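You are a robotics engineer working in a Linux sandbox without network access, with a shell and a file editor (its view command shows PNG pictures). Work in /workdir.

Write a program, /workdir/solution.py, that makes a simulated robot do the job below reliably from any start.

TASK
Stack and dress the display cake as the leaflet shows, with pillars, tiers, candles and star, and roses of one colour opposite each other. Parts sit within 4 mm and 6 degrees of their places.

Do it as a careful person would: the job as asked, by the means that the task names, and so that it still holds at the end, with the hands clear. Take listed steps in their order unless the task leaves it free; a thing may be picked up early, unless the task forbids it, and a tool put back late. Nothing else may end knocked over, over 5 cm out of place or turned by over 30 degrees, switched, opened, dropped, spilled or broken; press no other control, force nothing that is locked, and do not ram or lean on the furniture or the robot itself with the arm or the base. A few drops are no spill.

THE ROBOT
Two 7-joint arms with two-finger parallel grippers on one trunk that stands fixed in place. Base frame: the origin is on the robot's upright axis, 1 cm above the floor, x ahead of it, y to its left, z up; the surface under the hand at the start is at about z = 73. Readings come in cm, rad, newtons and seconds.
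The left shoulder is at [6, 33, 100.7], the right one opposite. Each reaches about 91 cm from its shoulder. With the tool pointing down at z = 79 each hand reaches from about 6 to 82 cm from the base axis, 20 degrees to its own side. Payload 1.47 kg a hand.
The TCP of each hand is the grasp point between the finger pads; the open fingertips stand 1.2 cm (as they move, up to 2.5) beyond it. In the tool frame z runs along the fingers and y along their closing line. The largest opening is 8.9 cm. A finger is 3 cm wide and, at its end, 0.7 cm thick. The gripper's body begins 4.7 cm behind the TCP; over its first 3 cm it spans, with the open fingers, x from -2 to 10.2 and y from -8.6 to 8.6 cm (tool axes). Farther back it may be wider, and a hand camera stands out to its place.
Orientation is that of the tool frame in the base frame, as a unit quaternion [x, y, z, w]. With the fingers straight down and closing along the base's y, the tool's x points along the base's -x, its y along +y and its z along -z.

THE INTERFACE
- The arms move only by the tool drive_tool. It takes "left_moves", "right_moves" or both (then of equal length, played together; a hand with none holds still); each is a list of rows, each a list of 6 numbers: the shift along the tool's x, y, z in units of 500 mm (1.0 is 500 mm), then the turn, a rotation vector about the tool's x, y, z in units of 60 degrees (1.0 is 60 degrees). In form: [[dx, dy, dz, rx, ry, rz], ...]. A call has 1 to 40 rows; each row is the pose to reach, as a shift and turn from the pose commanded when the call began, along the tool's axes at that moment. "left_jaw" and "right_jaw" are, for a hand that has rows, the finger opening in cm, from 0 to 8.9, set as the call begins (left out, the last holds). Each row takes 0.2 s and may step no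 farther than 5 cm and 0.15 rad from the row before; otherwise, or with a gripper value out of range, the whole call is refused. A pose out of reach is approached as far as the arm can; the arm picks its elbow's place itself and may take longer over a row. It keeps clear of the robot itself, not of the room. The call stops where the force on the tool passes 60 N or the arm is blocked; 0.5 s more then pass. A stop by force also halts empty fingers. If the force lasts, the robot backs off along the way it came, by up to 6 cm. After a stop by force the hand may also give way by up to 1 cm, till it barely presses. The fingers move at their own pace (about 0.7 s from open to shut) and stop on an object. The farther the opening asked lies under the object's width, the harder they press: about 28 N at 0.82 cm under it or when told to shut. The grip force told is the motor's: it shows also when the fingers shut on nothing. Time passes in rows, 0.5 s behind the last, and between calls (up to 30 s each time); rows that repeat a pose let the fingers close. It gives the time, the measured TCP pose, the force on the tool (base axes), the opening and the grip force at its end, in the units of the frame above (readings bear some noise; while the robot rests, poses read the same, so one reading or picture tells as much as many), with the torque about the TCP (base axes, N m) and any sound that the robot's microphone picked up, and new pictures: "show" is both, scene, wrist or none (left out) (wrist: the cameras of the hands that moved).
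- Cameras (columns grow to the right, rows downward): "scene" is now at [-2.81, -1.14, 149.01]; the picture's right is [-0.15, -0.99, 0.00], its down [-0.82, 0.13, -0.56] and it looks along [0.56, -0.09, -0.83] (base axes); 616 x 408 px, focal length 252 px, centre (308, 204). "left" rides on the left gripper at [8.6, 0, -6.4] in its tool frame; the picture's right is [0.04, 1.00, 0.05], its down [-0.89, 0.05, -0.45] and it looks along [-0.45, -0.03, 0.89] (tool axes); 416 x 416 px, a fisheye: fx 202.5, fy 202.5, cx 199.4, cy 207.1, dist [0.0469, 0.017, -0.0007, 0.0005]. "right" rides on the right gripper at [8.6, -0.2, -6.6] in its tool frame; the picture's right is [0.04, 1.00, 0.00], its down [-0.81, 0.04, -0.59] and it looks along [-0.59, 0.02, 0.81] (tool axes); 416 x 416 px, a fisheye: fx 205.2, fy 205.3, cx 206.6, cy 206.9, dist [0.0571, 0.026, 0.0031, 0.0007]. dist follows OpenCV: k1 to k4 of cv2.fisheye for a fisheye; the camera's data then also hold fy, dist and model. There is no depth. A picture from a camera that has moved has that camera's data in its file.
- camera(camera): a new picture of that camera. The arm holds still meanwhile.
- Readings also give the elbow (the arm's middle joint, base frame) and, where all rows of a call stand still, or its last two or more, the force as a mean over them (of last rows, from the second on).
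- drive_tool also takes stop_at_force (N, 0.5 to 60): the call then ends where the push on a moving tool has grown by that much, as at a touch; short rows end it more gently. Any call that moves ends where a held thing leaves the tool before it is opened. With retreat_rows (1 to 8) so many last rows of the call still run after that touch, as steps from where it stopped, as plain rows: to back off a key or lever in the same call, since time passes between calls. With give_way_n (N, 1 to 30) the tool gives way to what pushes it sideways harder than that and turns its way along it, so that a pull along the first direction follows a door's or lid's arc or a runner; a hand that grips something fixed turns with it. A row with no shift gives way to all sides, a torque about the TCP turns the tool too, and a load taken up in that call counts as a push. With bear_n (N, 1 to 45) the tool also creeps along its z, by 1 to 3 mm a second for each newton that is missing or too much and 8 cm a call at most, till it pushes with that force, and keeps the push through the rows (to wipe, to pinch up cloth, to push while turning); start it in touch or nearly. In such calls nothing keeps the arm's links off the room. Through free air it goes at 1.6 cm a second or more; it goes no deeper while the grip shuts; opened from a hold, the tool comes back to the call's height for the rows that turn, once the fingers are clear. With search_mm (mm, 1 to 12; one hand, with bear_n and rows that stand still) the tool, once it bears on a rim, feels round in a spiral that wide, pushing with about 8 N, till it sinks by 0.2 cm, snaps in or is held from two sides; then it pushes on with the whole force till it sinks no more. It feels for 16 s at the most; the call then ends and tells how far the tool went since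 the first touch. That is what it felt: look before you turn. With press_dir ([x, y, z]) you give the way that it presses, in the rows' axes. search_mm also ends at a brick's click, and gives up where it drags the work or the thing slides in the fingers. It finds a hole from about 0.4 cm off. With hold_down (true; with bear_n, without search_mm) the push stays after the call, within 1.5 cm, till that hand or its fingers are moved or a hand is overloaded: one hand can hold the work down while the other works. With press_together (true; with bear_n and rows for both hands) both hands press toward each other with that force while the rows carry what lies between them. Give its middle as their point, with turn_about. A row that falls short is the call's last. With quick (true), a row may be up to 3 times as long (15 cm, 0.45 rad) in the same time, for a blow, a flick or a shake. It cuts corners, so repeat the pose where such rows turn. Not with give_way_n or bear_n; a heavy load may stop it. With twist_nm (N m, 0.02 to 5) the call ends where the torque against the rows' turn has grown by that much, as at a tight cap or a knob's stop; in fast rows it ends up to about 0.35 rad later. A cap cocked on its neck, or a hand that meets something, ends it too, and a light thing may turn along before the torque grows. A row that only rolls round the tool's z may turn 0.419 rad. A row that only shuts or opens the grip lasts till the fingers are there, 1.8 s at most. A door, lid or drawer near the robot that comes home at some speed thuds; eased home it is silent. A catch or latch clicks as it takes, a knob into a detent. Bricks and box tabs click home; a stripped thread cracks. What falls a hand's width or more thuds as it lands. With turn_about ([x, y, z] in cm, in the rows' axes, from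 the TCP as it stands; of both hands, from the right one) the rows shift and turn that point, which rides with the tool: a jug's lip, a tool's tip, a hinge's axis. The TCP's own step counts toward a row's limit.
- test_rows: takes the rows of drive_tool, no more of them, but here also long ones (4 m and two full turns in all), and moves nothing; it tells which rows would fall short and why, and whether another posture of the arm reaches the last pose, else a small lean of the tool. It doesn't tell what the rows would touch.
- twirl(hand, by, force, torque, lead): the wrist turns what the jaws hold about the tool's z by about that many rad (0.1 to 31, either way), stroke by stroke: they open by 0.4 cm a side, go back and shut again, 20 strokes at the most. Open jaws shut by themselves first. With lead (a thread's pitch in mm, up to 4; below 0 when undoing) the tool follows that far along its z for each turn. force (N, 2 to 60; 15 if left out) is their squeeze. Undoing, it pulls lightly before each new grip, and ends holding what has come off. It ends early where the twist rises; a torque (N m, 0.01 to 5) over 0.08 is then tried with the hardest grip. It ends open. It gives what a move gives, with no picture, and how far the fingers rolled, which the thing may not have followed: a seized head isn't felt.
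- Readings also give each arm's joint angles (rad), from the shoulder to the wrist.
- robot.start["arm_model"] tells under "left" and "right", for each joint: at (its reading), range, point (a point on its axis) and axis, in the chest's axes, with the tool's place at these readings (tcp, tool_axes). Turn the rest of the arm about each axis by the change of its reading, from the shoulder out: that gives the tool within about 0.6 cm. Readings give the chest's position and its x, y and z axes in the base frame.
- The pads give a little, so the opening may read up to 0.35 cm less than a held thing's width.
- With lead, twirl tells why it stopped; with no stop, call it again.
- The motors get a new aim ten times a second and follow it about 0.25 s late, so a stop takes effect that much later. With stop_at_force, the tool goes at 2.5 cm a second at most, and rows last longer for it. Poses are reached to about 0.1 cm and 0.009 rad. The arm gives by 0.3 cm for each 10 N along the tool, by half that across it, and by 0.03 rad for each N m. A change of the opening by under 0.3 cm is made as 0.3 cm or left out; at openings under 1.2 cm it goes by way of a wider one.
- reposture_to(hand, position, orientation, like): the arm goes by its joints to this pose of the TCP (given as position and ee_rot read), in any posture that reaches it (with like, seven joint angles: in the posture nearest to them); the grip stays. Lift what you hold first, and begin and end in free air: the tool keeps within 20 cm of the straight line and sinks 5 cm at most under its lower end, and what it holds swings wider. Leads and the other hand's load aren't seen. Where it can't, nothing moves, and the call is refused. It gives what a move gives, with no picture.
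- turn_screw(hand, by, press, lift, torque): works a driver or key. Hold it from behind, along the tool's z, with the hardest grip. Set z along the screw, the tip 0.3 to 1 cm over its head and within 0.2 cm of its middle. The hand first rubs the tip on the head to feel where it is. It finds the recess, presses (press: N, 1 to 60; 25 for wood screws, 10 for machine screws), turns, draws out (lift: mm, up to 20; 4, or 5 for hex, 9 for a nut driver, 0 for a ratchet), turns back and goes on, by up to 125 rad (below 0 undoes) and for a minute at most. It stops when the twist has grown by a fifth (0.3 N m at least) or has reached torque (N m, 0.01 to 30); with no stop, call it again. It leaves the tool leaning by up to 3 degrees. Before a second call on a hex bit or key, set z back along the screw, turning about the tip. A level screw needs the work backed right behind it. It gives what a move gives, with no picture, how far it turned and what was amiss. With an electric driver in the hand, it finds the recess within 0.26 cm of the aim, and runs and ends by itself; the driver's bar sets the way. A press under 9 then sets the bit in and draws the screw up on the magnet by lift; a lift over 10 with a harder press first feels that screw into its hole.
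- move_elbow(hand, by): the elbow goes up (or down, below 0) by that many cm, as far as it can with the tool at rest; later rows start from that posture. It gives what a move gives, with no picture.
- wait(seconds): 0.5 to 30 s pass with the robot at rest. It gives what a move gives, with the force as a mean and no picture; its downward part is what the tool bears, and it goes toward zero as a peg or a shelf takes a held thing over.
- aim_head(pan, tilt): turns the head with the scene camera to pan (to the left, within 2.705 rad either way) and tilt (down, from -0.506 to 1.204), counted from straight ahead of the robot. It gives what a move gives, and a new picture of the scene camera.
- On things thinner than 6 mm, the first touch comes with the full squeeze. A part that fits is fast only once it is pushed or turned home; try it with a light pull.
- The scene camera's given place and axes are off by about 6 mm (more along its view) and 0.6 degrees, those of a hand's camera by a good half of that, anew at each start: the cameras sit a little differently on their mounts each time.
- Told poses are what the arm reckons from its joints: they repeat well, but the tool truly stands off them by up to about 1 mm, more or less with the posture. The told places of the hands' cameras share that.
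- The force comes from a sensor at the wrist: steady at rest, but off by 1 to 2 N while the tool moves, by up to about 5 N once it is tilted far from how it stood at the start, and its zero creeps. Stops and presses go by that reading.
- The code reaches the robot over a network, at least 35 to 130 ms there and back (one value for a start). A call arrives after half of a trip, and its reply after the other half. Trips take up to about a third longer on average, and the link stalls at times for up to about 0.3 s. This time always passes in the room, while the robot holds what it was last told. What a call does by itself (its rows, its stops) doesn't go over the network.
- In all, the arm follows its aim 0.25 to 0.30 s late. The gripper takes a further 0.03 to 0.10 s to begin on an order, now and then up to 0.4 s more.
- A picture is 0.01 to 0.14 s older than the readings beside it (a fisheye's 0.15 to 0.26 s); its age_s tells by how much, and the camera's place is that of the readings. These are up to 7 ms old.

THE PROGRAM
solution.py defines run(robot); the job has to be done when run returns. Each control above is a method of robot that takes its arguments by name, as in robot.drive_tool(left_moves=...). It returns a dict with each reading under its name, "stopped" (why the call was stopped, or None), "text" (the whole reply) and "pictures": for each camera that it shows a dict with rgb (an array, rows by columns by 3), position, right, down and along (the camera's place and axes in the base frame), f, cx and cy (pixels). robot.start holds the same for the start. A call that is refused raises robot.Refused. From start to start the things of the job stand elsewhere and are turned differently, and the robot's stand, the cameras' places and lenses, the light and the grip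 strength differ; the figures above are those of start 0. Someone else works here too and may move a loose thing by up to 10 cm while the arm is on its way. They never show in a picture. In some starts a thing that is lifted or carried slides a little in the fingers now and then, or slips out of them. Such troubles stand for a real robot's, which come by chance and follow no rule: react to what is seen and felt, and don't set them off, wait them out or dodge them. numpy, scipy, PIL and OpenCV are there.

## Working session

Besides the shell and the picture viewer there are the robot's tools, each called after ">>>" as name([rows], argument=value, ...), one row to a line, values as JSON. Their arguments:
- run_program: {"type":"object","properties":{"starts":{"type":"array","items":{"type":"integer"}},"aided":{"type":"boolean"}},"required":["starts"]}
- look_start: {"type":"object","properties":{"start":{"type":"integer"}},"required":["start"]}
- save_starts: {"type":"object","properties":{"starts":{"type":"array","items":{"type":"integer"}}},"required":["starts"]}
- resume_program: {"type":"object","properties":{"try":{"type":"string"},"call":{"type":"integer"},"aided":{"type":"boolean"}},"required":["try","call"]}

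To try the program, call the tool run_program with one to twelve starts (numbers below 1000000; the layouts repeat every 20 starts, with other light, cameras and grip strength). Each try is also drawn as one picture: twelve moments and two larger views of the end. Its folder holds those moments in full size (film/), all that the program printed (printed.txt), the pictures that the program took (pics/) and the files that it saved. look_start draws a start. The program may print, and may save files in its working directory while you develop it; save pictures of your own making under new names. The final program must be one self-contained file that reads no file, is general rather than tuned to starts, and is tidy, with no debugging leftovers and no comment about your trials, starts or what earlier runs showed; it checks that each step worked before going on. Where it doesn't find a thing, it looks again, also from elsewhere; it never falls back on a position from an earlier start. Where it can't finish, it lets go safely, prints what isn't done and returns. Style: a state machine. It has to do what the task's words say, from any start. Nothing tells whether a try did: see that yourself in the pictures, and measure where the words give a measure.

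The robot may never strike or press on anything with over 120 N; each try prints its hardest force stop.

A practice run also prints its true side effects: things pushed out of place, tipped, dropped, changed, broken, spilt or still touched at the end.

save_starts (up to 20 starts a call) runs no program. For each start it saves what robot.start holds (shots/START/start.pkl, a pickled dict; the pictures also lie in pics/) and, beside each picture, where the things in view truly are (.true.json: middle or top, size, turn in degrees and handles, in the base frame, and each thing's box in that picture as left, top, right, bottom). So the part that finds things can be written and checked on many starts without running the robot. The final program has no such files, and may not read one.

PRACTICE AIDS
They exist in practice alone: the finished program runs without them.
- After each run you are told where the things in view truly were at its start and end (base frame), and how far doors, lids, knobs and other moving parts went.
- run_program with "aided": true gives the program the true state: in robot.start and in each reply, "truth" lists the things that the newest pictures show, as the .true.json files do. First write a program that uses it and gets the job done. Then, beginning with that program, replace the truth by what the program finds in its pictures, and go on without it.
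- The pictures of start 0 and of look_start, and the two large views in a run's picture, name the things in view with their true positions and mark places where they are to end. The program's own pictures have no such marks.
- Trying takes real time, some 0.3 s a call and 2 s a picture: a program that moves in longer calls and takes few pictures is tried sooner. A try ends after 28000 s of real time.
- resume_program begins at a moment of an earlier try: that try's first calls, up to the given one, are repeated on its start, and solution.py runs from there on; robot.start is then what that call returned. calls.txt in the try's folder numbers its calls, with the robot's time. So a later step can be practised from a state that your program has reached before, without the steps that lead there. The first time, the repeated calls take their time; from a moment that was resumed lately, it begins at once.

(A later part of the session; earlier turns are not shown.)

```bash
cd /workdir && ls . src dev && wc -l src/*.py && cat build.sh && cat src/00_head.py src/10_camera.py src/20_shapes.py
```

```text
.:
build.sh
dev
pics
runs
shots
solution.py
src
start0
tab.py

dev:
base.py
both.sh
cal0.pkl
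cals.pkl
cam.py
e1.py
e2.py
e3.py
ed.py
fake.py
harness.py
held.py
job_run.py
kin.py
lab.py
leaf.py
log.pkl
logs.py
mont.py
ms.py
o0.txt
o1.txt
ob.py
ortho.py
ov.py
rect.py
scenes0.pkl
scenes1.pkl
show.py
survey_run.py
t1.py
t10.py
t11.py
t12.py
t13.py
t14.py
t15.py
t16.py
t17.py
t18.py
t19.py
t2.py
t20.py
t21.py
t22.py
t23.py
t24.py
t25.py
t26.py
t27.py
t28.py
t29.py
t3.py
t4.py
t5.py
t6.py
t7.py
t8.py
t9.py
tr.py
tt.py

src:
00_head.py
10_camera.py
20_shapes.py
25_fit.py
27_find.py
30_scene.py
40_arm.py
50_plan.py
60_job.py
  105 src/00_head.py
   88 src/10_camera.py
  280 src/20_shapes.py
   90 src/25_fit.py
  151 src/27_find.py
  255 src/30_scene.py
  196 src/40_arm.py
  223 src/50_plan.py
  377 src/60_job.py
 1765 total
#!/bin/bash
# build.sh [extra dev files]
cd /workdir; cat src/*.py > solution.py
for f in "$@"; do cat dev/$f.py >> solution.py; done
python -c "import ast;ast.parse(open('/workdir/solution.py').read())"; wc -l solution.py
"""Stack and dress the display cake as its leaflet shows.

A state machine (class Job) surveys the table, calibrates both hand cameras on the holes of the
bottom tier and reads the leaflet. For each seat, in the leaflet's order, it then locates, grasps,
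carries, aims, inserts, releases and verifies one part.

Lengths are in cm. Poses are 4x4 matrices in the base frame. A part's own frame has its origin at
the foot and z along the axis. Shapes are given at nominal size; the kit's scale is measured.
"""
import itertools
from contextlib import suppress
from dataclasses import dataclass
from enum import Enum, auto

import cv2
import numpy as np
from numpy.linalg import inv, norm
from scipy.optimize import least_squares
from scipy.spatial.transform import Rotation

UP = np.array([0.0, 0.0, 1.0])
DOWNWARD = np.diag([-1.0, 1.0, -1.0, 1.0])      # the tool pointing down, its camera toward the robot
HAND_EYE = np.array([8.6, 0.0, -6.5])           # about where that camera sits on the tool
WIDE_OPEN = 8.9


class Trouble(Exception):
    """A step did not work out."""


class NoWay(Trouble):
    """A move is not possible; nothing was touched."""


# ---------------------------------------------------------------------------------- geometry

def unit(v):
    return v / (norm(v, axis=-1, keepdims=True) + 1e-12)


def pose(position=(0, 0, 0), rotation=np.eye(3)):
    result = np.eye(4)
    result[:3, :3], result[:3, 3] = rotation, position
    return result


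def turn(axis, degrees):
    """The pose that turns about the x, y or z axis; many poses for many angles."""
    i, j = {"x": (1, 2), "y": (2, 0), "z": (0, 1)}[axis]
    result = np.tile(np.eye(4), np.shape(degrees) + (1, 1))
    result[..., i, i] = result[..., j, j] = np.cos(np.radians(degrees))
    result[..., j, i] = np.sin(np.radians(degrees))
    result[..., i, j] = -result[..., j, i]
    return result


def shift(x=0.0, y=0.0, z=0.0):
    """The pose that only shifts; many poses for many shifts."""
    offsets = np.stack(np.broadcast_arrays(x, y, z), -1)
    result = np.tile(np.eye(4), offsets.shape[:-1] + (1, 1))
    result[..., :3, 3] = offsets
    return result


def twist(vector):
    """The pose for a shift (first three numbers) and a rotation vector (last three)."""
    return pose(vector[:3], Rotation.from_rotvec(vector[3:]).as_matrix())


def rotation_vector(poses):
    return Rotation.from_matrix(poses[..., :3, :3]).as_rotvec()


def apply(poses, points):
    """Points (n, 3) moved by one pose, or by each of many."""
    return points @ np.swapaxes(poses[..., :3, :3], -1, -2) + poses[..., None, :3, 3]


def heading(frame):
    return np.degrees(np.arctan2(frame[1, 0], frame[0, 0]))


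def lean(frame):
    return np.degrees(np.arccos(np.clip(frame[..., 2, 2], -1, 1)))


def wrapped(angle, period=360):
    return (angle + period / 2) % period - period / 2


def ring(radius, count, height=0.0, first=0.0):
    angles = np.radians(first) + np.arange(count) * 2 * np.pi / count
    return np.stack([radius * np.cos(angles), radius * np.sin(angles), np.full(count, height)], 1)


def span(reach, step):
    count = int(round(reach / step))
    return np.arange(-count, count + 1) * step


def grid(*axes):
    """Every combination of the values, as one flat array for each axis."""
    return [values.ravel() for values in np.meshgrid(*axes, indexing="ij")]


# ----------------------------------------------------------------------------------- cameras

# Each paint's hue and its tolerance, then the strengths of colour over which it fades in and out.
PAINTS = {
    "cream": (70, 60, -1, 0, 0.45, 0.65),
    "white": (0, 999, -1, 0, 0.25, 0.45),
    "stem": (0, 999, -1, 0, 0.2, 0.45),
    "wood": (55, 30, -0.1, 0.2, 0.8, 1.1),
    "dowel": (55, 30, 0.1, 0.3, 0.8, 1.1),
    "gold": (68, 24, 0.55, 0.85, 8, 9),
    "wax": (35, 30, 0.5, 0.78, 8, 9),
    "ribbon": (30, 30, 0.4, 0.7, 8, 9),
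    "red": (5, 32, 0.55, 0.9, 8, 9),
    "yellow": (79, 22, 0.55, 0.95, 8, 9),
    "paper": (0, 999, -1, 0, 0.3, 0.5),
    "print": (68, 25, 0.25, 0.5, 8, 9),
    "hole": (0, 999, -1, 0, 8, 9),
}
PALE_PAINTS = ("cream", "white", "wood")
ICING = (1.0, 0.95, 0.82)


@dataclass(eq=False)
class Camera:
    """What is learnt about a camera: its true place as seen from its told one, and its colour cast."""
    name: str
    mount: np.ndarray
    gains: np.ndarray


class View:
    """One picture, with the means to look up points of the room in it."""

    def __init__(self, picture, camera):
        self.camera = camera
        self.told = pose(picture["position"], np.stack([picture[axis] for axis in ("right", "down", "along")], 1))
        self.focal = np.array([picture["f"], picture.get("fy", picture["f"])])
        self.centre = np.array([picture["cx"], picture["cy"]]) - 0.5
        self.fisheye = picture.get("dist")
        self.rgb = picture["rgb"].astype(np.float32) / 255
        self.usable = np.pad(np.ones(np.subtract(self.rgb.shape[:2], 6), np.uint8), 3)
        if self.fisheye is not None:
            rows, columns = np.indices(self.usable.shape)
            self.usable[np.hypot(columns - columns.mean(), rows - rows.mean()) > 0.55 * len(rows)] = 0

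    @property
    def frame(self):
        return self.told @ self.camera.mount

    @property
    def eye(self):
        return self.frame[:3, 3]

    def project(self, points):
        local = (points - self.eye) @ self.frame[:3, :3]
        if self.fisheye is None:
            return self.centre + self.focal * local[..., :2] / np.maximum(local[..., 2:], 1e-3)
        angle = np.arctan2(np.hypot(local[..., :1], local[..., 1:2]), local[..., 2:])
        bent = angle * np.polyval([*self.fisheye[::-1], 1], angle ** 2)
        return self.centre + self.focal * bent * unit(local[..., :2])

    def hull(self, points):
        return cv2.convexHull(self.project(points).round().astype(np.int32))

    def cover(self, points):
        """Mark what lies behind the hull of these points as hidden."""
        cv2.fillConvexPoly(self.usable, self.hull(points), 0)

    def shows(self, pixels):
        columns, rows = np.moveaxis(np.clip(pixels + 0.5, 0, np.array(self.usable.shape[::-1]) - 1).astype(int), -1, 0)
        return self.usable[rows, columns] > 0

    def sample(self, pixels):
        """The colours, with the cast taken out, at pixels (rows, columns, 2)."""
        colours = cv2.remap(self.rgb, pixels.astype(np.float32), None, cv2.INTER_CUBIC)
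        return np.maximum(colours, 0) * self.camera.gains.astype(np.float32)


def likeness(colours, paint):
    """How much each colour looks like the paint (a row of PAINTS), from 0 to 1."""
    red, green, blue = np.moveaxis(np.log(colours + 0.02), -1, 0)
    hue, tolerance, faint, full, rich, garish = paint
    strength = np.hypot(red - green, green - blue)
    off = wrapped(np.degrees(np.arctan2(green - blue, red - green)) - hue) * np.minimum(strength / 0.25, 1)
    within = np.minimum((strength - faint) / (full - faint), (garish - strength) / (garish - rich)).clip(0, 1)
    return within * np.exp(-(off / tolerance) ** 4)


# ------------------------------------------------------------------------------------ shapes

@dataclass(frozen=True)
class Kind:
    """What is known of one kind of thing, at nominal size."""
    profile: tuple          # (radius, height, paint of the stretch that begins here), foot first
    holes: tuple = ()       # (x, y, radius) of each hole in the deck
    deck: float = 0.0       # height of the face that carries other parts
    body: float = 0.0       # height of the middle of what is seen
    peg: float = 0.0        # how far it sinks into, or onto, its seat
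    drop: float = 0.0       # how much of that it slides by itself, once let go
    catch: float = 0.18     # how far apart the tries lie when its hole is felt for
    entry: float = 0.6      # how far it must have sunk to be let go
    grip: float = 0.0       # height at which the pads take it
    tips: float = 0.0       # height down to which the fingertips reach
    width: float = 0.0      # its width between the pads
    squeeze: float = 0.9    # how far under that width the jaws are driven
    soft: bool = False      # whether it narrows as a whole in a grip
    rest: int = 90          # the lean, in degrees, at which it is best set down on the table
    wobble: int = 0         # degrees by which it can tip toward a pad
    count: int = 1          # how many the kit has
    period: int = 0         # degrees after which it looks the same; 0 if it is round
    block: tuple = (0, 0)   # for a holder, the half lengths of its straight sides


def drilled(reach, first, radius):
    return tuple((x, y, radius) for x, y, _ in ring(reach, 4, 0, first))


def rose(paint):
    return Kind(((0.12, 0, "stem"), (0.21, 0.25, "stem"), (0.21, 1.8, paint), (0.68, 1.85, paint),
                 (1.22, 2.14, paint), (1.43, 2.82, paint), (1.05, 3.35, paint), (0.48, 3.7, paint)),
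                body=2.75, peg=1.8, drop=1.05, grip=2.7, tips=1.2, width=2.75, squeeze=0.55, rest=62, wobble=16,
                count=2)


KINDS = {
    "bottom tier": Kind(((10.5, 0, "gold"), (10.5, 0.4, "gold"), (8.9, 0.4, None), (8.55, 1.05, "ribbon"),
                         (8.55, 2.95, "cream"), (8.5, 7.0, "cream"), (8.38, 7.28, "cream"), (8.1, 7.4, "cream")),
                        holes=drilled(6.6, 0, 0.25) + drilled(4.243, 45, 0.51), deck=7.4, body=7.4, period=90),
    "middle tier": Kind(((6.2, 1.0, "white"), (6.2, 1.4, "white"), (5.55, 1.4, None), (5.25, 2.05, "ribbon"),
                         (5.25, 3.2, "cream"), (5.2, 5.6, "cream"), (5.08, 5.88, "cream"), (4.8, 6.0, "cream"),
                         (0.6, 6.0, "dowel"), (0.6, 8.4, "dowel"), (0.42, 8.6, "dowel")),
                        holes=drilled(4.1, 0, 0.25), deck=6.0, body=6.0, peg=1.0, grip=7.5, tips=6.35, width=1.2,
                        catch=0.3, entry=-0.5, squeeze=0.28, soft=True, rest=0, period=90),
    "top tier": Kind(((3.05, 0.1, None), (2.85, 0.6, "ribbon"), (2.85, 1.65, "cream"), (2.8, 4.2, "cream"),
                      (2.68, 4.48, "cream"), (2.4, 4.6, "cream")),
                     holes=((0, 0, 0.27),), deck=4.6, body=3.0, peg=2.6, grip=3.0, tips=1.3, width=5.6,
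                     catch=0.3, squeeze=0.35, soft=True, rest=0),
    "pillar": Kind(((0.3, 0, "white"), (0.47, 0.35, "white"), (0.47, 3.5, "white"), (0.95, 3.5, "white"),
                    (0.95, 3.88, "white"), (0.79, 4.35, "white"), (0.71, 7.5, "white"), (0.9, 8.18, "white"),
                    (0.9, 8.7, "white")),
                   holes=((0, 0, 0.48),), deck=8.7, body=6.5, peg=3.5, grip=8.3, tips=6.3, width=1.75,
                   catch=0.28, count=4),
    "candle": Kind(((0.12, 0, "gold"), (0.21, 0.25, "gold"), (0.21, 1.8, "gold"), (0.4, 1.8, "gold"),
                    (0.66, 2.08, "gold"), (0.68, 2.58, "gold"), (0.45, 2.58, "wax"), (0.45, 8.0, "wax"),
                    (0.22, 8.35, "wax")),
                   body=5.2, peg=1.8, grip=6.9, tips=5.6, width=0.9, count=4),
    "star": Kind(((0.12, 0, "gold"), (0.22, 0.25, "gold"), (0.22, 1.5, "gold"), (0.6, 1.5, "gold"),
                  (0.6, 1.7, "gold"), (0.22, 1.7, "gold"), (0.22, 4.5, "gold")),
                 body=5.5, peg=1.5, grip=5.7, tips=4.4, width=0.6, period=180),
    "red rose": rose("red"),
    "yellow rose": rose("yellow"),
    "pillar holder": Kind(((0.5, 0, "wood"), (0.5, 4.4, "wood")), deck=4.4, body=4.4, period=90, block=(5.15, 5.15),
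                          holes=drilled(4.243, 45, 0.51)),
    "candle holder": Kind(((0.5, 0, "wood"), (0.5, 2.6, "wood")), deck=2.6, body=2.6, period=180, block=(6.7, 7.9),
                          holes=tuple((x, y, 0.25) for x, y in zip(*grid(span(5, 5), span(6, 6))))),
}
STAR_RADII, STAR_THICKNESS, WICK = (2.4, 1.05), 0.6, 0.6
LEAFLET_LEAN, LEAFLET_FOOT = 29.4, 0.4
LEAFLET_HEIGHT, PLAN_CENTRE, PLAN_RADIUS, PLAN_ROSES = 0.71, (0.165, 0.155, 0), 0.122, 0.083    # in leaflet widths


class Solid:
    """A stack of upright slabs with rounded corners: (half length, half width, radius, bottom, top)."""

    def __init__(self, *slabs):
        self.slabs = np.array(slabs, float)

    def distance(self, points):
        """How far the points (in its own frame) lie outside; rough beyond a hand's width."""
        hull = np.r_[self.slabs[:, :3].max(0), self.slabs[:, 3].min(), self.slabs[:, 4].max()]
        result = self.slab_distance(points, hull)
        near = result < 4
        result[near] = self.slab_distance(points[near][:, None], self.slabs.T).min(1)
        return result

    @staticmethod
    def slab_distance(points, slab):
        x, y, z = np.moveaxis(points, -1, 0)
        aside = np.hypot(np.maximum(np.abs(x) - slab[0], 0), np.maximum(np.abs(y) - slab[1], 0)) - slab[2]
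        above = np.maximum(slab[3] - z, z - slab[4])
        return np.hypot(np.maximum(aside, 0), np.maximum(above, 0))


class Figure(Solid):
    """A solid with edges: (point, tangent, both faces' normals, outward, always seen, paint)."""
    turned = False      # whether it is round but for its holes

    def __init__(self, slabs, edges):
        super().__init__(*slabs)
        (self.points, self.tangents, self.face_a, self.face_b, self.outward, self.marked,
         paints) = map(np.array, zip(*edges))
        self.paints, self.on_hole = np.array([PAINTS[paint] for paint in paints]), paints == "hole"
        self.worth = np.where(self.on_hole | (paints == "stem"), 3, 1)
        self.polarity = 1.0 * self.on_hole - (paints == "wood")      # 1: darker inside, -1: lighter

    def hides(self, points, eye, grow):
        """Which points it hides from the eye when widened by a margin (all in its own frame)."""
        return np.zeros(len(points), bool)

    def contour(self, eye):
        """Indices of the edges seen from the eye (in its own frame)."""
        sight = eye - self.points
        front_a, front_b = (sight * self.face_a).sum(1) > 0, (sight * self.face_b).sum(1) > 0
        seen = np.flatnonzero(np.where(self.marked, front_b, front_a != front_b))
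        return seen[~self.hides(self.points[seen], eye, -0.02)]


class Leaflet(Figure):
    """The card that leans back from its lower right corner, with the cake's plan in a gold ring."""

    def __init__(self, width):
        axes = width * turn("y", LEAFLET_LEAN)[:3, :3] @ np.array([[0, 0, -1], [1, 0, 0], [0, 1, 0]])
        half = np.array([0.5, LEAFLET_HEIGHT / 2, 0])
        lines = [(half * (1 + out + share * along), along * half / 20, out, "paper")
                 for out, along in zip(ring(1, 4), ring(1, 4, 0, 90)) for share in span(1, 1 / 20)]
        lines += [(PLAN_CENTRE + PLAN_RADIUS * out, along * PLAN_RADIUS / 4, out, "print")
                  for out, along in zip(ring(1, 60), ring(1, 60, 0, 90))]
        self.front, self.extent = unit(axes[:, 2]), axes @ (2 * half)
        self.roses = (PLAN_CENTRE + ring(PLAN_ROSES, 4)[:, None] + ring(0.006, 8)) @ axes.T
        super().__init__([], [(axes @ point, axes @ along, self.front, self.front, axes @ out, True, paint)
                              for point, along, out, paint in lines])

    def distance(self, points):
        beyond = np.concatenate([points - self.extent, -points[..., 1:2], points @ self.front[:, None]], -1)
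        return norm(np.maximum(beyond - 0.3, 0), axis=-1)


class Shape(Figure):
    """A part or holder of the kit."""

    def __init__(self, name, scale):
        kind = KINDS[name]
        self.name, self.scale = name, scale
        self.period, self.catch, self.entry, self.squeeze, self.soft, self.rest, self.wobble = (
            kind.period, kind.catch, kind.entry, kind.squeeze, kind.soft, kind.rest, kind.wobble)
        self.deck, self.body, self.peg, self.drop, self.grip, self.tips, self.width = (
            scale * value for value in (kind.deck, kind.body, kind.peg, kind.drop, kind.grip, kind.tips, kind.width))
        self.holes = [(np.array([x, y, kind.deck]) * scale, radius * scale) for x, y, radius in kind.holes]
        self.block = scale * np.array(kind.block)
        self.turned = name != "star" and not self.block.any()
        self.profile = scale * np.array([point[:2] for point in kind.profile])
        self.radius, self.height = self.profile.max(0)
        stretch = np.searchsorted(self.profile[:, 1], self.body - 0.01) - 1
        self.paint, self.girth = kind.profile[stretch][2], self.profile[stretch, 0] + self.block.mean()
        stretches = [(a, b) for a, b in zip(self.profile, self.profile[1:]) if b[1] > a[1]]
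        self.drums = [(min(a[0], b[0]), a[1], b[1]) for a, b in stretches]
        slabs = [(*self.block, max(a[0], b[0]), a[1], b[1]) for a, b in stretches]
        edges = self.block_edges() if self.block.any() else self.turned_edges([point[2] for point in kind.profile])
        if name == "star":
            edges += self.plate_edges()
            slabs.append((self.radius - 0.3, 0, STAR_THICKNESS / 2, self.body - self.radius, self.height))
        if name == "candle":
            slabs.append((0, 0, 0.1, self.height, self.height + WICK * scale))
        super().__init__(slabs, edges)

    def turned_edges(self, paints):
        """The rims, side lines and holes of a round part."""
        count = 120 if self.radius > 4 else 48
        spokes = ring(1, count)
        corners = np.vstack([(0, self.profile[0, 1]), self.profile, (0, self.height)])
        paints = paints[:1] + paints
        normals = unit(np.diff(corners, axis=0)[:, ::-1] * (1, -1))
        edges = []
        for i, (radius, height) in enumerate(self.profile):
            marked = paints[i] != paints[i + 1]
            if paints[i] and paints[i + 1]:
                for out, along in zip(spokes, ring(radius * 2 * np.pi / count, count, 0, 90)):
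                    a, b = (n[0] * out + n[1] * UP for n in normals[i:i + 2])
                    away = normals[i + 1, 1] * out - normals[i + 1, 0] * UP if marked else a + b
                    edges.append((radius * out + height * UP, along, a, b, away, marked, paints[i + 1]))
        sides = list(zip(spokes, ring(1, count, 0, -180 / count), ring(1, count, 0, 180 / count)))
        for low, high, normal, paint in zip(corners, corners[1:], normals, paints):
            pieces = int(np.ceil((high[1] - low[1]) / 0.25)) if paint else 0
            for piece in range(pieces):
                step = (high - low) / pieces
                radius, height = low + step * (piece + 0.5)
                edges += [(radius * out + height * UP, step[0] * out + step[1] * UP,
                           normal[0] * a + normal[1] * UP, normal[0] * b + normal[1] * UP, out, False, paint)
                          for out, a, b in sides]
        for centre, radius in self.holes:
            edges += [(centre + radius * out, np.cross(UP, out) * radius * np.pi / 8, UP, UP, out, True, "hole")
                      for out in ring(1, 16)]
        return edges

    def block_edges(self):
        """The straight edges of a holder's top."""
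        half = np.r_[self.block, 0]
        edges = [(out * (half + self.radius) + share * along * half + self.height * UP, along * half / 12,
                  out, UP, out, True, "wood")
                 for out, along in zip(ring(1, 4), ring(1, 4, 0, 90)) for share in span(1, 1 / 12)]
        self.radius += norm(half)
        return edges

    def plate_edges(self):
        """The outline of the star's plate, which lies in the part's x-z plane."""
        flat = ring(1, 10, 0, 90)[:, :2] * np.tile(STAR_RADII, 5)[:, None] * self.scale
        corners = np.stack([flat[:, 0], np.zeros(10), flat[:, 1] + self.body], 1)
        self.radius, _, self.height = corners.max(0)
        across = np.array([0, STAR_THICKNESS * self.scale / 2, 0])
        sides = np.roll(corners, -1, 0) - corners
        normals = unit(np.cross(across, sides))
        edges = []
        for i, (corner, side, normal) in enumerate(zip(corners, sides, normals)):
            for sign in (-1, 1):
                face = unit(sign * across)
                edges += [(corner + share * side + sign * across, side / 6, face, normal, face + normal, False, "gold")
                          for share in (np.arange(6) + 0.5) / 6]
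                if i % 2 == 0:
                    edges.append((corner + sign * across / 2, across, normals[i - 1], normal,
                                  normals[i - 1] + normal, False, "gold"))
        return edges

    def hides(self, points, eye, grow):
        rays = np.where(np.abs(eye - points) < 1e-9, 1e-9, eye - points)
        if self.block.any():
            half = np.r_[self.block + self.profile[0, 0] + grow, self.height / 2 - 0.05]
            ends = np.sort([(UP * self.height / 2 + sign * half - points) / rays for sign in (-1, 1)], 0).clip(0, 1)
            return ends[0].max(1) < ends[1].min(1)
        nearest = -(points[:, :2] * rays[:, :2]).sum(1) / (rays[:, :2] ** 2).sum(1)
        hidden = np.zeros(len(points), bool)
        for radius, low, high in self.drums:
            ends = np.sort([(level - points[:, 2]) / rays[:, 2] for level in (low + 0.02, high - 0.05)], 0).clip(0, 1)
            closest = points[:, :2] + nearest.clip(*ends)[:, None] * rays[:, :2]
            hidden |= (ends[1] > ends[0]) & (norm(closest, axis=1) < radius + grow)
        return hidden | self.plate_hides(points, unit(rays), grow) if self.name == "star" else hidden

    def plate_hides(self, points, rays, grow):
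        outer, inner = np.multiply(STAR_RADII, self.scale)
        starts = points - UP * self.body
        steps = np.maximum(span(outer, 0.15) - (starts * rays).sum(1, keepdims=True), 0)
        x, y, z = np.moveaxis(starts[:, None] + steps[..., None] * rays[:, None], -1, 0)
        off_tip = np.abs(wrapped(np.arctan2(x, z), 0.4 * np.pi))
        rim = outer * inner * np.sin(np.pi / 5) / (outer * np.sin(off_tip) + inner * np.sin(np.pi / 5 - off_tip))
        return ((np.hypot(x, z) < rim + grow) & (np.abs(y) < STAR_THICKNESS * self.scale / 2 + grow)).any(1)


@dataclass(eq=False)
class Thing:
    """A shape at a place. It rides on its carrier: a holder, a tier or a hand."""
    shape: Solid
    local: np.ndarray
    carrier: object = None

    @property
    def pose(self):
        return self.local if self.carrier is None else self.carrier.pose @ self.local

    @property
    def middle(self):
        return (self.pose @ shift(z=self.shape.body))[:3, 3]

    def put(self, where, carrier):
        self.carrier, self.local = carrier, where if carrier is None else inv(carrier.pose) @ where

    def distance(self, points):
        return self.shape.distance(apply(inv(self.pose), points))

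    def hides(self, points, eye):
        """Which of the points it hides from the eye."""
        shape, inward = self.shape, inv(self.pose)
        points, (eye,) = apply(inward, points), apply(inward, eye[None])
        hidden = norm(np.cross(unit(points - eye), UP * shape.height / 2 - eye), axis=1) < np.hypot(
            shape.radius, shape.height / 2) + 0.2
        if hidden.any():
            hidden[hidden] = shape.hides(points[hidden], eye, 0.12)
        return hidden
```

```bash
cd /workdir && cat src/25_fit.py src/27_find.py
```

```text
# -------------------------------------------------------------------- matching shapes to views

class Outline:
    """The edges of a shape that one view shows, were the shape near a given pose."""

    def __init__(self, shape, where, view, blockers):
        eye, = apply(inv(where), view.eye[None])
        seen = shape.contour(eye)
        seen = seen[view.shows(view.project(apply(where, shape.points[seen])))]
        for blocker in blockers:
            seen = seen[~blocker.hides(apply(where, shape.points[seen]), view.eye)]
        self.view, self.points, self.on_hole = view, shape.points[seen], shape.on_hole[seen]
        self.on_rim = shape.turned & ~self.on_hole
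        self.paints, self.polarity = shape.paints[seen].T, shape.polarity[seen]
        across = np.cross(shape.tangents[seen], unit(self.points - eye))
        self.pixel = norm(self.points - eye, axis=1) / view.focal[0]
        self.weights = norm(across, axis=1) / self.pixel * shape.worth[seen]
        self.outward = unit(across) * np.sign((across * shape.outward[seen]).sum(1, keepdims=True))

    def support(self, poses, slack=0.0):
        """For each pose, the length of outline with the right paint inside and another colour outside."""
        step = self.outward * np.maximum(slack, 1.5 * self.pixel)[:, None]
        inner, outer = (self.view.sample(self.view.project(apply(poses, self.points + side * step))) for side in (-1, 1))
        change = np.log((outer + 0.04) / (inner + 0.04))
        contrast = np.where(self.polarity, (self.polarity * change.mean(2)).clip(0) / 0.3, norm(change, axis=2) / 0.25)
        return (likeness(inner, self.paints) * (1 - np.exp(-contrast ** 2))) @ self.weights

    def match(self, where, reach):
        """Look across each edge, up to reach pixels away, for where the picture has it."""
        pixels = self.view.project(apply(where, self.points))
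        self.normals = unit(self.view.project(apply(where, self.points + 0.01 * self.outward)) - pixels)
        steps = span(reach + 2, 0.5)
        trace = self.view.sample(pixels[:, None] + steps[:, None] * self.normals[:, None])
        change = np.gradient(trace, axis=1)
        slope = np.where(self.polarity, (self.polarity * change.sum(2).T).clip(0), norm(change, axis=2).T).T
        before, here, after = slope[:, 3:-5], slope[:, 4:-4], slope[:, 5:-3]
        clear = here / (here + 0.06 * (trace[:, 4:-4].mean(2) + 0.1))
        merit = clear * (0.15 + likeness(trace[:, 1:-7], self.paints[..., None])) * (here >= np.maximum(before, after))
        best = np.arange(len(pixels)), np.argmax(merit * np.exp(-0.7 * (steps[4:-4] / reach) ** 2), 1)
        offset = steps[4:-4] + 0.25 * (after - before) / np.maximum(2 * here - before - after, 1e-6)
        self.found = pixels + offset[best].clip(-reach, reach)[:, None] * self.normals
        self.trust, self.matched_at = self.weights * merit[best] ** 2, where

    def misfit(self, where):
        """How far the edges lie from where they were matched, with outliers counting little."""
        unspun = where @ turn("z", heading(inv(where) @ self.matched_at))       # rims tell nothing of the spin
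        points = np.where(self.on_rim[:, None], apply(unspun, self.points), apply(where, self.points))
        error = ((self.view.project(points) - self.found) * self.normals).sum(1)
        return np.sign(error) * np.sqrt(0.5 * self.trust * np.log1p((error / 0.8) ** 2))


def outlines(shape, where, views, blockers):
    every = (Outline(shape, where, view, blockers) for view in views)
    return [outline for outline in every if outline.weights.sum() > 10]


def agreement(shape, poses, views, blockers, slack=0.0):
    """For each of some like poses, the share of the shape's outline that the views bear out."""
    seen = outlines(shape, poses[len(poses) // 2], views, blockers)
    total = sum(outline.weights.sum() for outline in seen) + 10
    return sum((outline.support(poses, slack) for outline in seen), np.zeros(len(poses))) / total


def scan(shape, poses, views, blockers, slack):
    return poses[np.argmax(agreement(shape, poses, views, blockers, slack))]


def fit(shape, where, views, blockers, freedom, pivot=None):
    """Move the shape until its outline lies on the pictures' edges.

    Freedom is how far it may plausibly shift (cm) and turn (rad) in the axes of the pivot.
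    """
    pivot = where if pivot is None else pivot
    rest, amounts = inv(pivot) @ where, np.zeros(6)

    def moved(trial):
        return pivot @ twist(trial * freedom) @ rest

    def errors(trial):
        place = moved(trial)
        return np.concatenate([trial] + [outline.misfit(place) for outline in seen])

    for reach in (4, 2.5, 1.5):
        seen = outlines(shape, moved(amounts), views, blockers)
        for outline in seen:
            outline.match(moved(amounts), reach)
        amounts = least_squares(errors, amounts, method="lm", xtol=1e-3, ftol=1e-3).x
    return moved(amounts)


def hole_turn(shape, where, views, blockers):
    """The pose turned about its axis so that the shape's holes lie on the darkest spots."""
    poses = where @ turn("z", span(shape.period / 2, 1))
    centres = apply(poses, np.array([centre for centre, _ in shape.holes]))
    darkness = np.zeros(len(poses))
    for view in views:
        pixels = view.project(centres)
        seen = view.shows(pixels)
        for blocker in blockers + [Thing(shape, where)]:
            seen &= ~blocker.hides(centres.reshape(-1, 3) + 0.15 * UP, view.eye).reshape(seen.shape)
        light = np.log(view.sample(pixels).mean(2) + 0.04)
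        darkness += (seen * (np.median(light, 0) - light).clip(0, 0.7)).sum(1)
    return poses[np.argmax(sum(np.roll(darkness, step) for step in range(-2, 3)))]


def turned_to_fit(shape, where, views, blockers):
    """The pose turned about its axis to where the shape fits the views best."""
    if not shape.period:
        return where
    if shape.holes and not shape.block.any():
        return hole_turn(shape, where, views, blockers)
    offsets = shift(*grid(span(4.2, 0.6), span(4.2, 0.6))) if shape.block.any() else shift([0.0])
    poses = [offsets @ where @ turn("z", angle) for angle in np.arange(0, shape.period, 5)]
    scores = [agreement(shape, alike, views, blockers, 0.05 * shape.radius) for alike in poses]
    return np.vstack(poses)[np.argmax(scores)]


def best_fit(shape, guess, rivals, views, blockers, freedom, pivot=None):
    """The fit from a guess or, if clearly better, from a rival; and how well the views bear it out."""
    poses = [fit(shape, where, views, blockers, np.array(freedom), pivot) for where in (guess, *rivals)]
    scores = [agreement(shape, where[None], views, blockers)[0] for where in poses]
    best = np.argmax(scores) if max(scores) > scores[0] + 0.03 else 0
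    return poses[best], scores[best]


def located(shape, guess, views, blockers, reach):
    """A shape's pose within reach of a guess and at its level, and how well the views bear it out."""
    rival = scan(shape, shift(*grid(span(reach, 0.2), span(reach, 0.2))) @ guess, views, blockers, 0.2)
    freedom = (0.5, 0.5, 0, 0, 0, 0.05 * bool(shape.period or lean(guess) > 10))
    return best_fit(shape, guess, [rival], views, blockers, freedom, shift(*Thing(shape, guess).middle))


def blobs(paint, girth, level, views, centre, reach):
    """Points at a level, near a centre, where the views show a patch of the paint, and how clearly; the best first."""
    cell = min(0.4, girth / 2)
    x, y = np.meshgrid(centre[0] + span(reach + 2 * girth, cell), centre[1] + span(reach + 2 * girth, cell))
    points = np.stack([x, y, np.full(x.shape, level)], -1)
    total, count = 0.0, 0.5
    for view in views:
        pixels = view.project(points)
        colours, seen = view.sample(pixels), view.shows(pixels)
        total += seen * likeness(colours, PAINTS[paint]) * (colours.max(2) if paint in PALE_PAINTS else 1)
        count += seen
    radii = np.hypot(*np.meshgrid(span(1.5 * girth + 0.5, cell), span(1.5 * girth + 0.5, cell)))
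    inside, around = radii < girth, (radii > 1.1 * girth) & (radii < 1.5 * girth + 0.5)
    score = cv2.filter2D(total / count, -1, inside / inside.sum() - around / around.sum())
    peaks = (score >= cv2.dilate(score, inside.astype(np.uint8))) & (score > 0.01)
    peaks &= np.hypot(x - centre[0], y - centre[1]) < reach
    order = np.argsort(-score[peaks])
    return points[peaks][order], score[peaks][order]


def tumbled(shape, spot, views, blockers):
    """The pose of a part that lies anyhow near a spot, and how well the views bear it out."""
    def best_with_slack(attitudes, offsets, slack):
        options = []
        for attitude in attitudes:
            poses = attitude @ offsets @ shift(z=-shape.body)
            seen = outlines(shape, poses[len(poses) // 2], views, blockers)
            merits = sum((outline.support(poses, slack) - 0.25 * outline.weights.sum() for outline in seen),
                         np.zeros(len(poses)))
            options.append((merits.max(), poses[merits.argmax()] @ shift(z=shape.body)))
        return sorted(options, key=lambda option: -option[0])

    blockers = [thing for thing in blockers if thing.distance(spot[None])[0] < 10]
    step, spins = 0.3 + 0.15 * shape.girth, (0, 45, 90, 135) if shape.name == "star" else (0,)
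    across, along = span(0.8 + 0.4 * shape.girth, step), span(0.3 * shape.height, step)
    attitudes = [shift(*spot) @ turn("z", bearing) @ turn("y", tilt) @ turn("z", spin)
                 for tilt in range(0, 181, 18) for spin in spins
                 for bearing in np.linspace(0, 360, int(1 + 22 * np.sin(np.radians(tilt))), endpoint=False)]
    finalists = []
    for _, centre in best_with_slack(attitudes, shift(*grid(across, across, along)), 0.3)[:6]:
        for angle, way in ((8, 0.3), (4, 0.15)):
            tips = [centre @ turn("x", x) @ turn("y", y) for x, y in itertools.product(span(angle, angle), repeat=2)]
            _, centre = best_with_slack(tips, shift(*grid(span(way, way), span(way, way), span(4 * way, way))), way * 0.7)[0]
        freedom = np.array([0.3, 0.3, 0.3, 0.1, 0.1, 0.3 * (not shape.turned)])
        finalists.append(fit(shape, centre @ shift(z=-shape.body), views, blockers, freedom, centre) @ shift(z=shape.body))
    where = best_with_slack(finalists, shift([0.0]), 0)[0][1] @ shift(z=-shape.body)
    if shape.turned:
        where = where @ turn("z", np.degrees(np.arctan2(where[2, 1], where[2, 0])))
    return where, agreement(shape, where[None], views, blockers)[0]


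def unmoved(part, before, after):
    """Whether two views of a hand show the part that it holds in the same place."""
    mask = np.zeros_like(after.usable)
    for low, high in zip(part.shape.profile, part.shape.profile[1:]):
        rims = apply(part.pose, np.vstack([ring(radius, 16, height) for radius, height in (low, high)]))
        cv2.fillConvexPoly(mask, after.hull(rims), 1)
    pixels = np.argwhere(cv2.erode(mask, np.ones((3, 3))) & after.usable)[:, ::-1]
    offsets = np.stack(grid(span(3, 0.5), span(3, 0.5)), 1)

    def relief(view, places):
        slopes = np.gradient(np.log(cv2.GaussianBlur(view.rgb, (0, 0), 1) + 0.05), axis=(0, 1))
        slopes = np.dstack([cv2.remap(slope, places.astype(np.float32), None, cv2.INTER_CUBIC) for slope in slopes])
        return unit((slopes / np.hypot(norm(slopes, axis=2, keepdims=True), 0.06)).reshape(len(places), -1))

    alike = relief(after, pixels + offsets[:, None]) @ relief(before, pixels[None])[0]
    return alike[len(offsets) // 2] > max(0.42, alike.max() - 0.05)


def pad_frame(part):
    """An upright frame between the pads that hold the part, with y along their closing line."""
    return shift(*(part.pose @ shift(z=part.shape.grip))[:3, 3]) @ turn("z", heading(part.carrier.pose @ turn("z", 90)) - 90)


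def trimmed_pose(part, view, blockers):
    """The pose of a held part, corrected along the closing line, which the hand's view shows best."""
    return fit(part.shape, part.pose, [view], blockers, np.array([0, 0.05, 0, 0.01, 0, 0]), pad_frame(part))


def slid_pose(part, view, blockers):
    """Where the hand's view shows a part that has slid and tipped between the pads."""
    shape, pivot = part.shape, pad_frame(part)
    squash = np.diag([1, part.carrier.read("finger_gap") / shape.width if shape.soft else 1, 1, 1])
    held, (x, z), options = squash @ inv(pivot) @ part.pose, grid(span(0.9, 0.3), span(1.5, 0.15)), []
    for tilt, roll in itertools.product(span(30, 2), span(shape.wobble, 4)):
        poses = pivot @ shift(x, 0, z) @ turn("y", tilt) @ turn("x", roll) @ held
        scores = agreement(shape, poses, [view], blockers, 0.1) - 0.04 * np.hypot(2 * x, z) - 0.003 * np.hypot(tilt, roll)
        options.append((scores.max(), poses[scores.argmax()]))
    rival = max(options, key=lambda option: option[0])[1]
    freedom = (0.05, 0.05, 0.1, 0.01 + np.radians(shape.wobble) / 2, 0.08, 0.05 * bool(shape.period))
    where, _ = best_fit(shape, pivot @ held, [rival], [view], blockers, freedom, pivot)
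    return where @ inv(pivot @ held) @ part.pose


def seated_pose(part, views, blockers):
    """Where the views show a part that was put in its seat, and how well they bear it out."""
    shape = part.shape
    where = scan(shape, part.pose @ shift(z=span(shape.peg, 0.1).clip(0)), views, blockers, 0.1)
    where = fit(shape, where, views, blockers, np.array([0.02, 0.02, 0.3, 0.005, 0.005, 0.05 * bool(shape.period)]))
    return where, agreement(shape, where[None], views, blockers)[0]


def absent(part, views, blockers):
    """Whether the views look upon much of the part's place and show next to nothing of it."""
    length = sum(outline.weights.sum() for outline in outlines(part.shape, part.pose, views, blockers))
    poses = part.pose @ shift(*grid(span(0.2, 0.2), span(0.2, 0.2)))
    return length > 100 and agreement(part.shape, poses, views, blockers).max() < SEEN / 3
```

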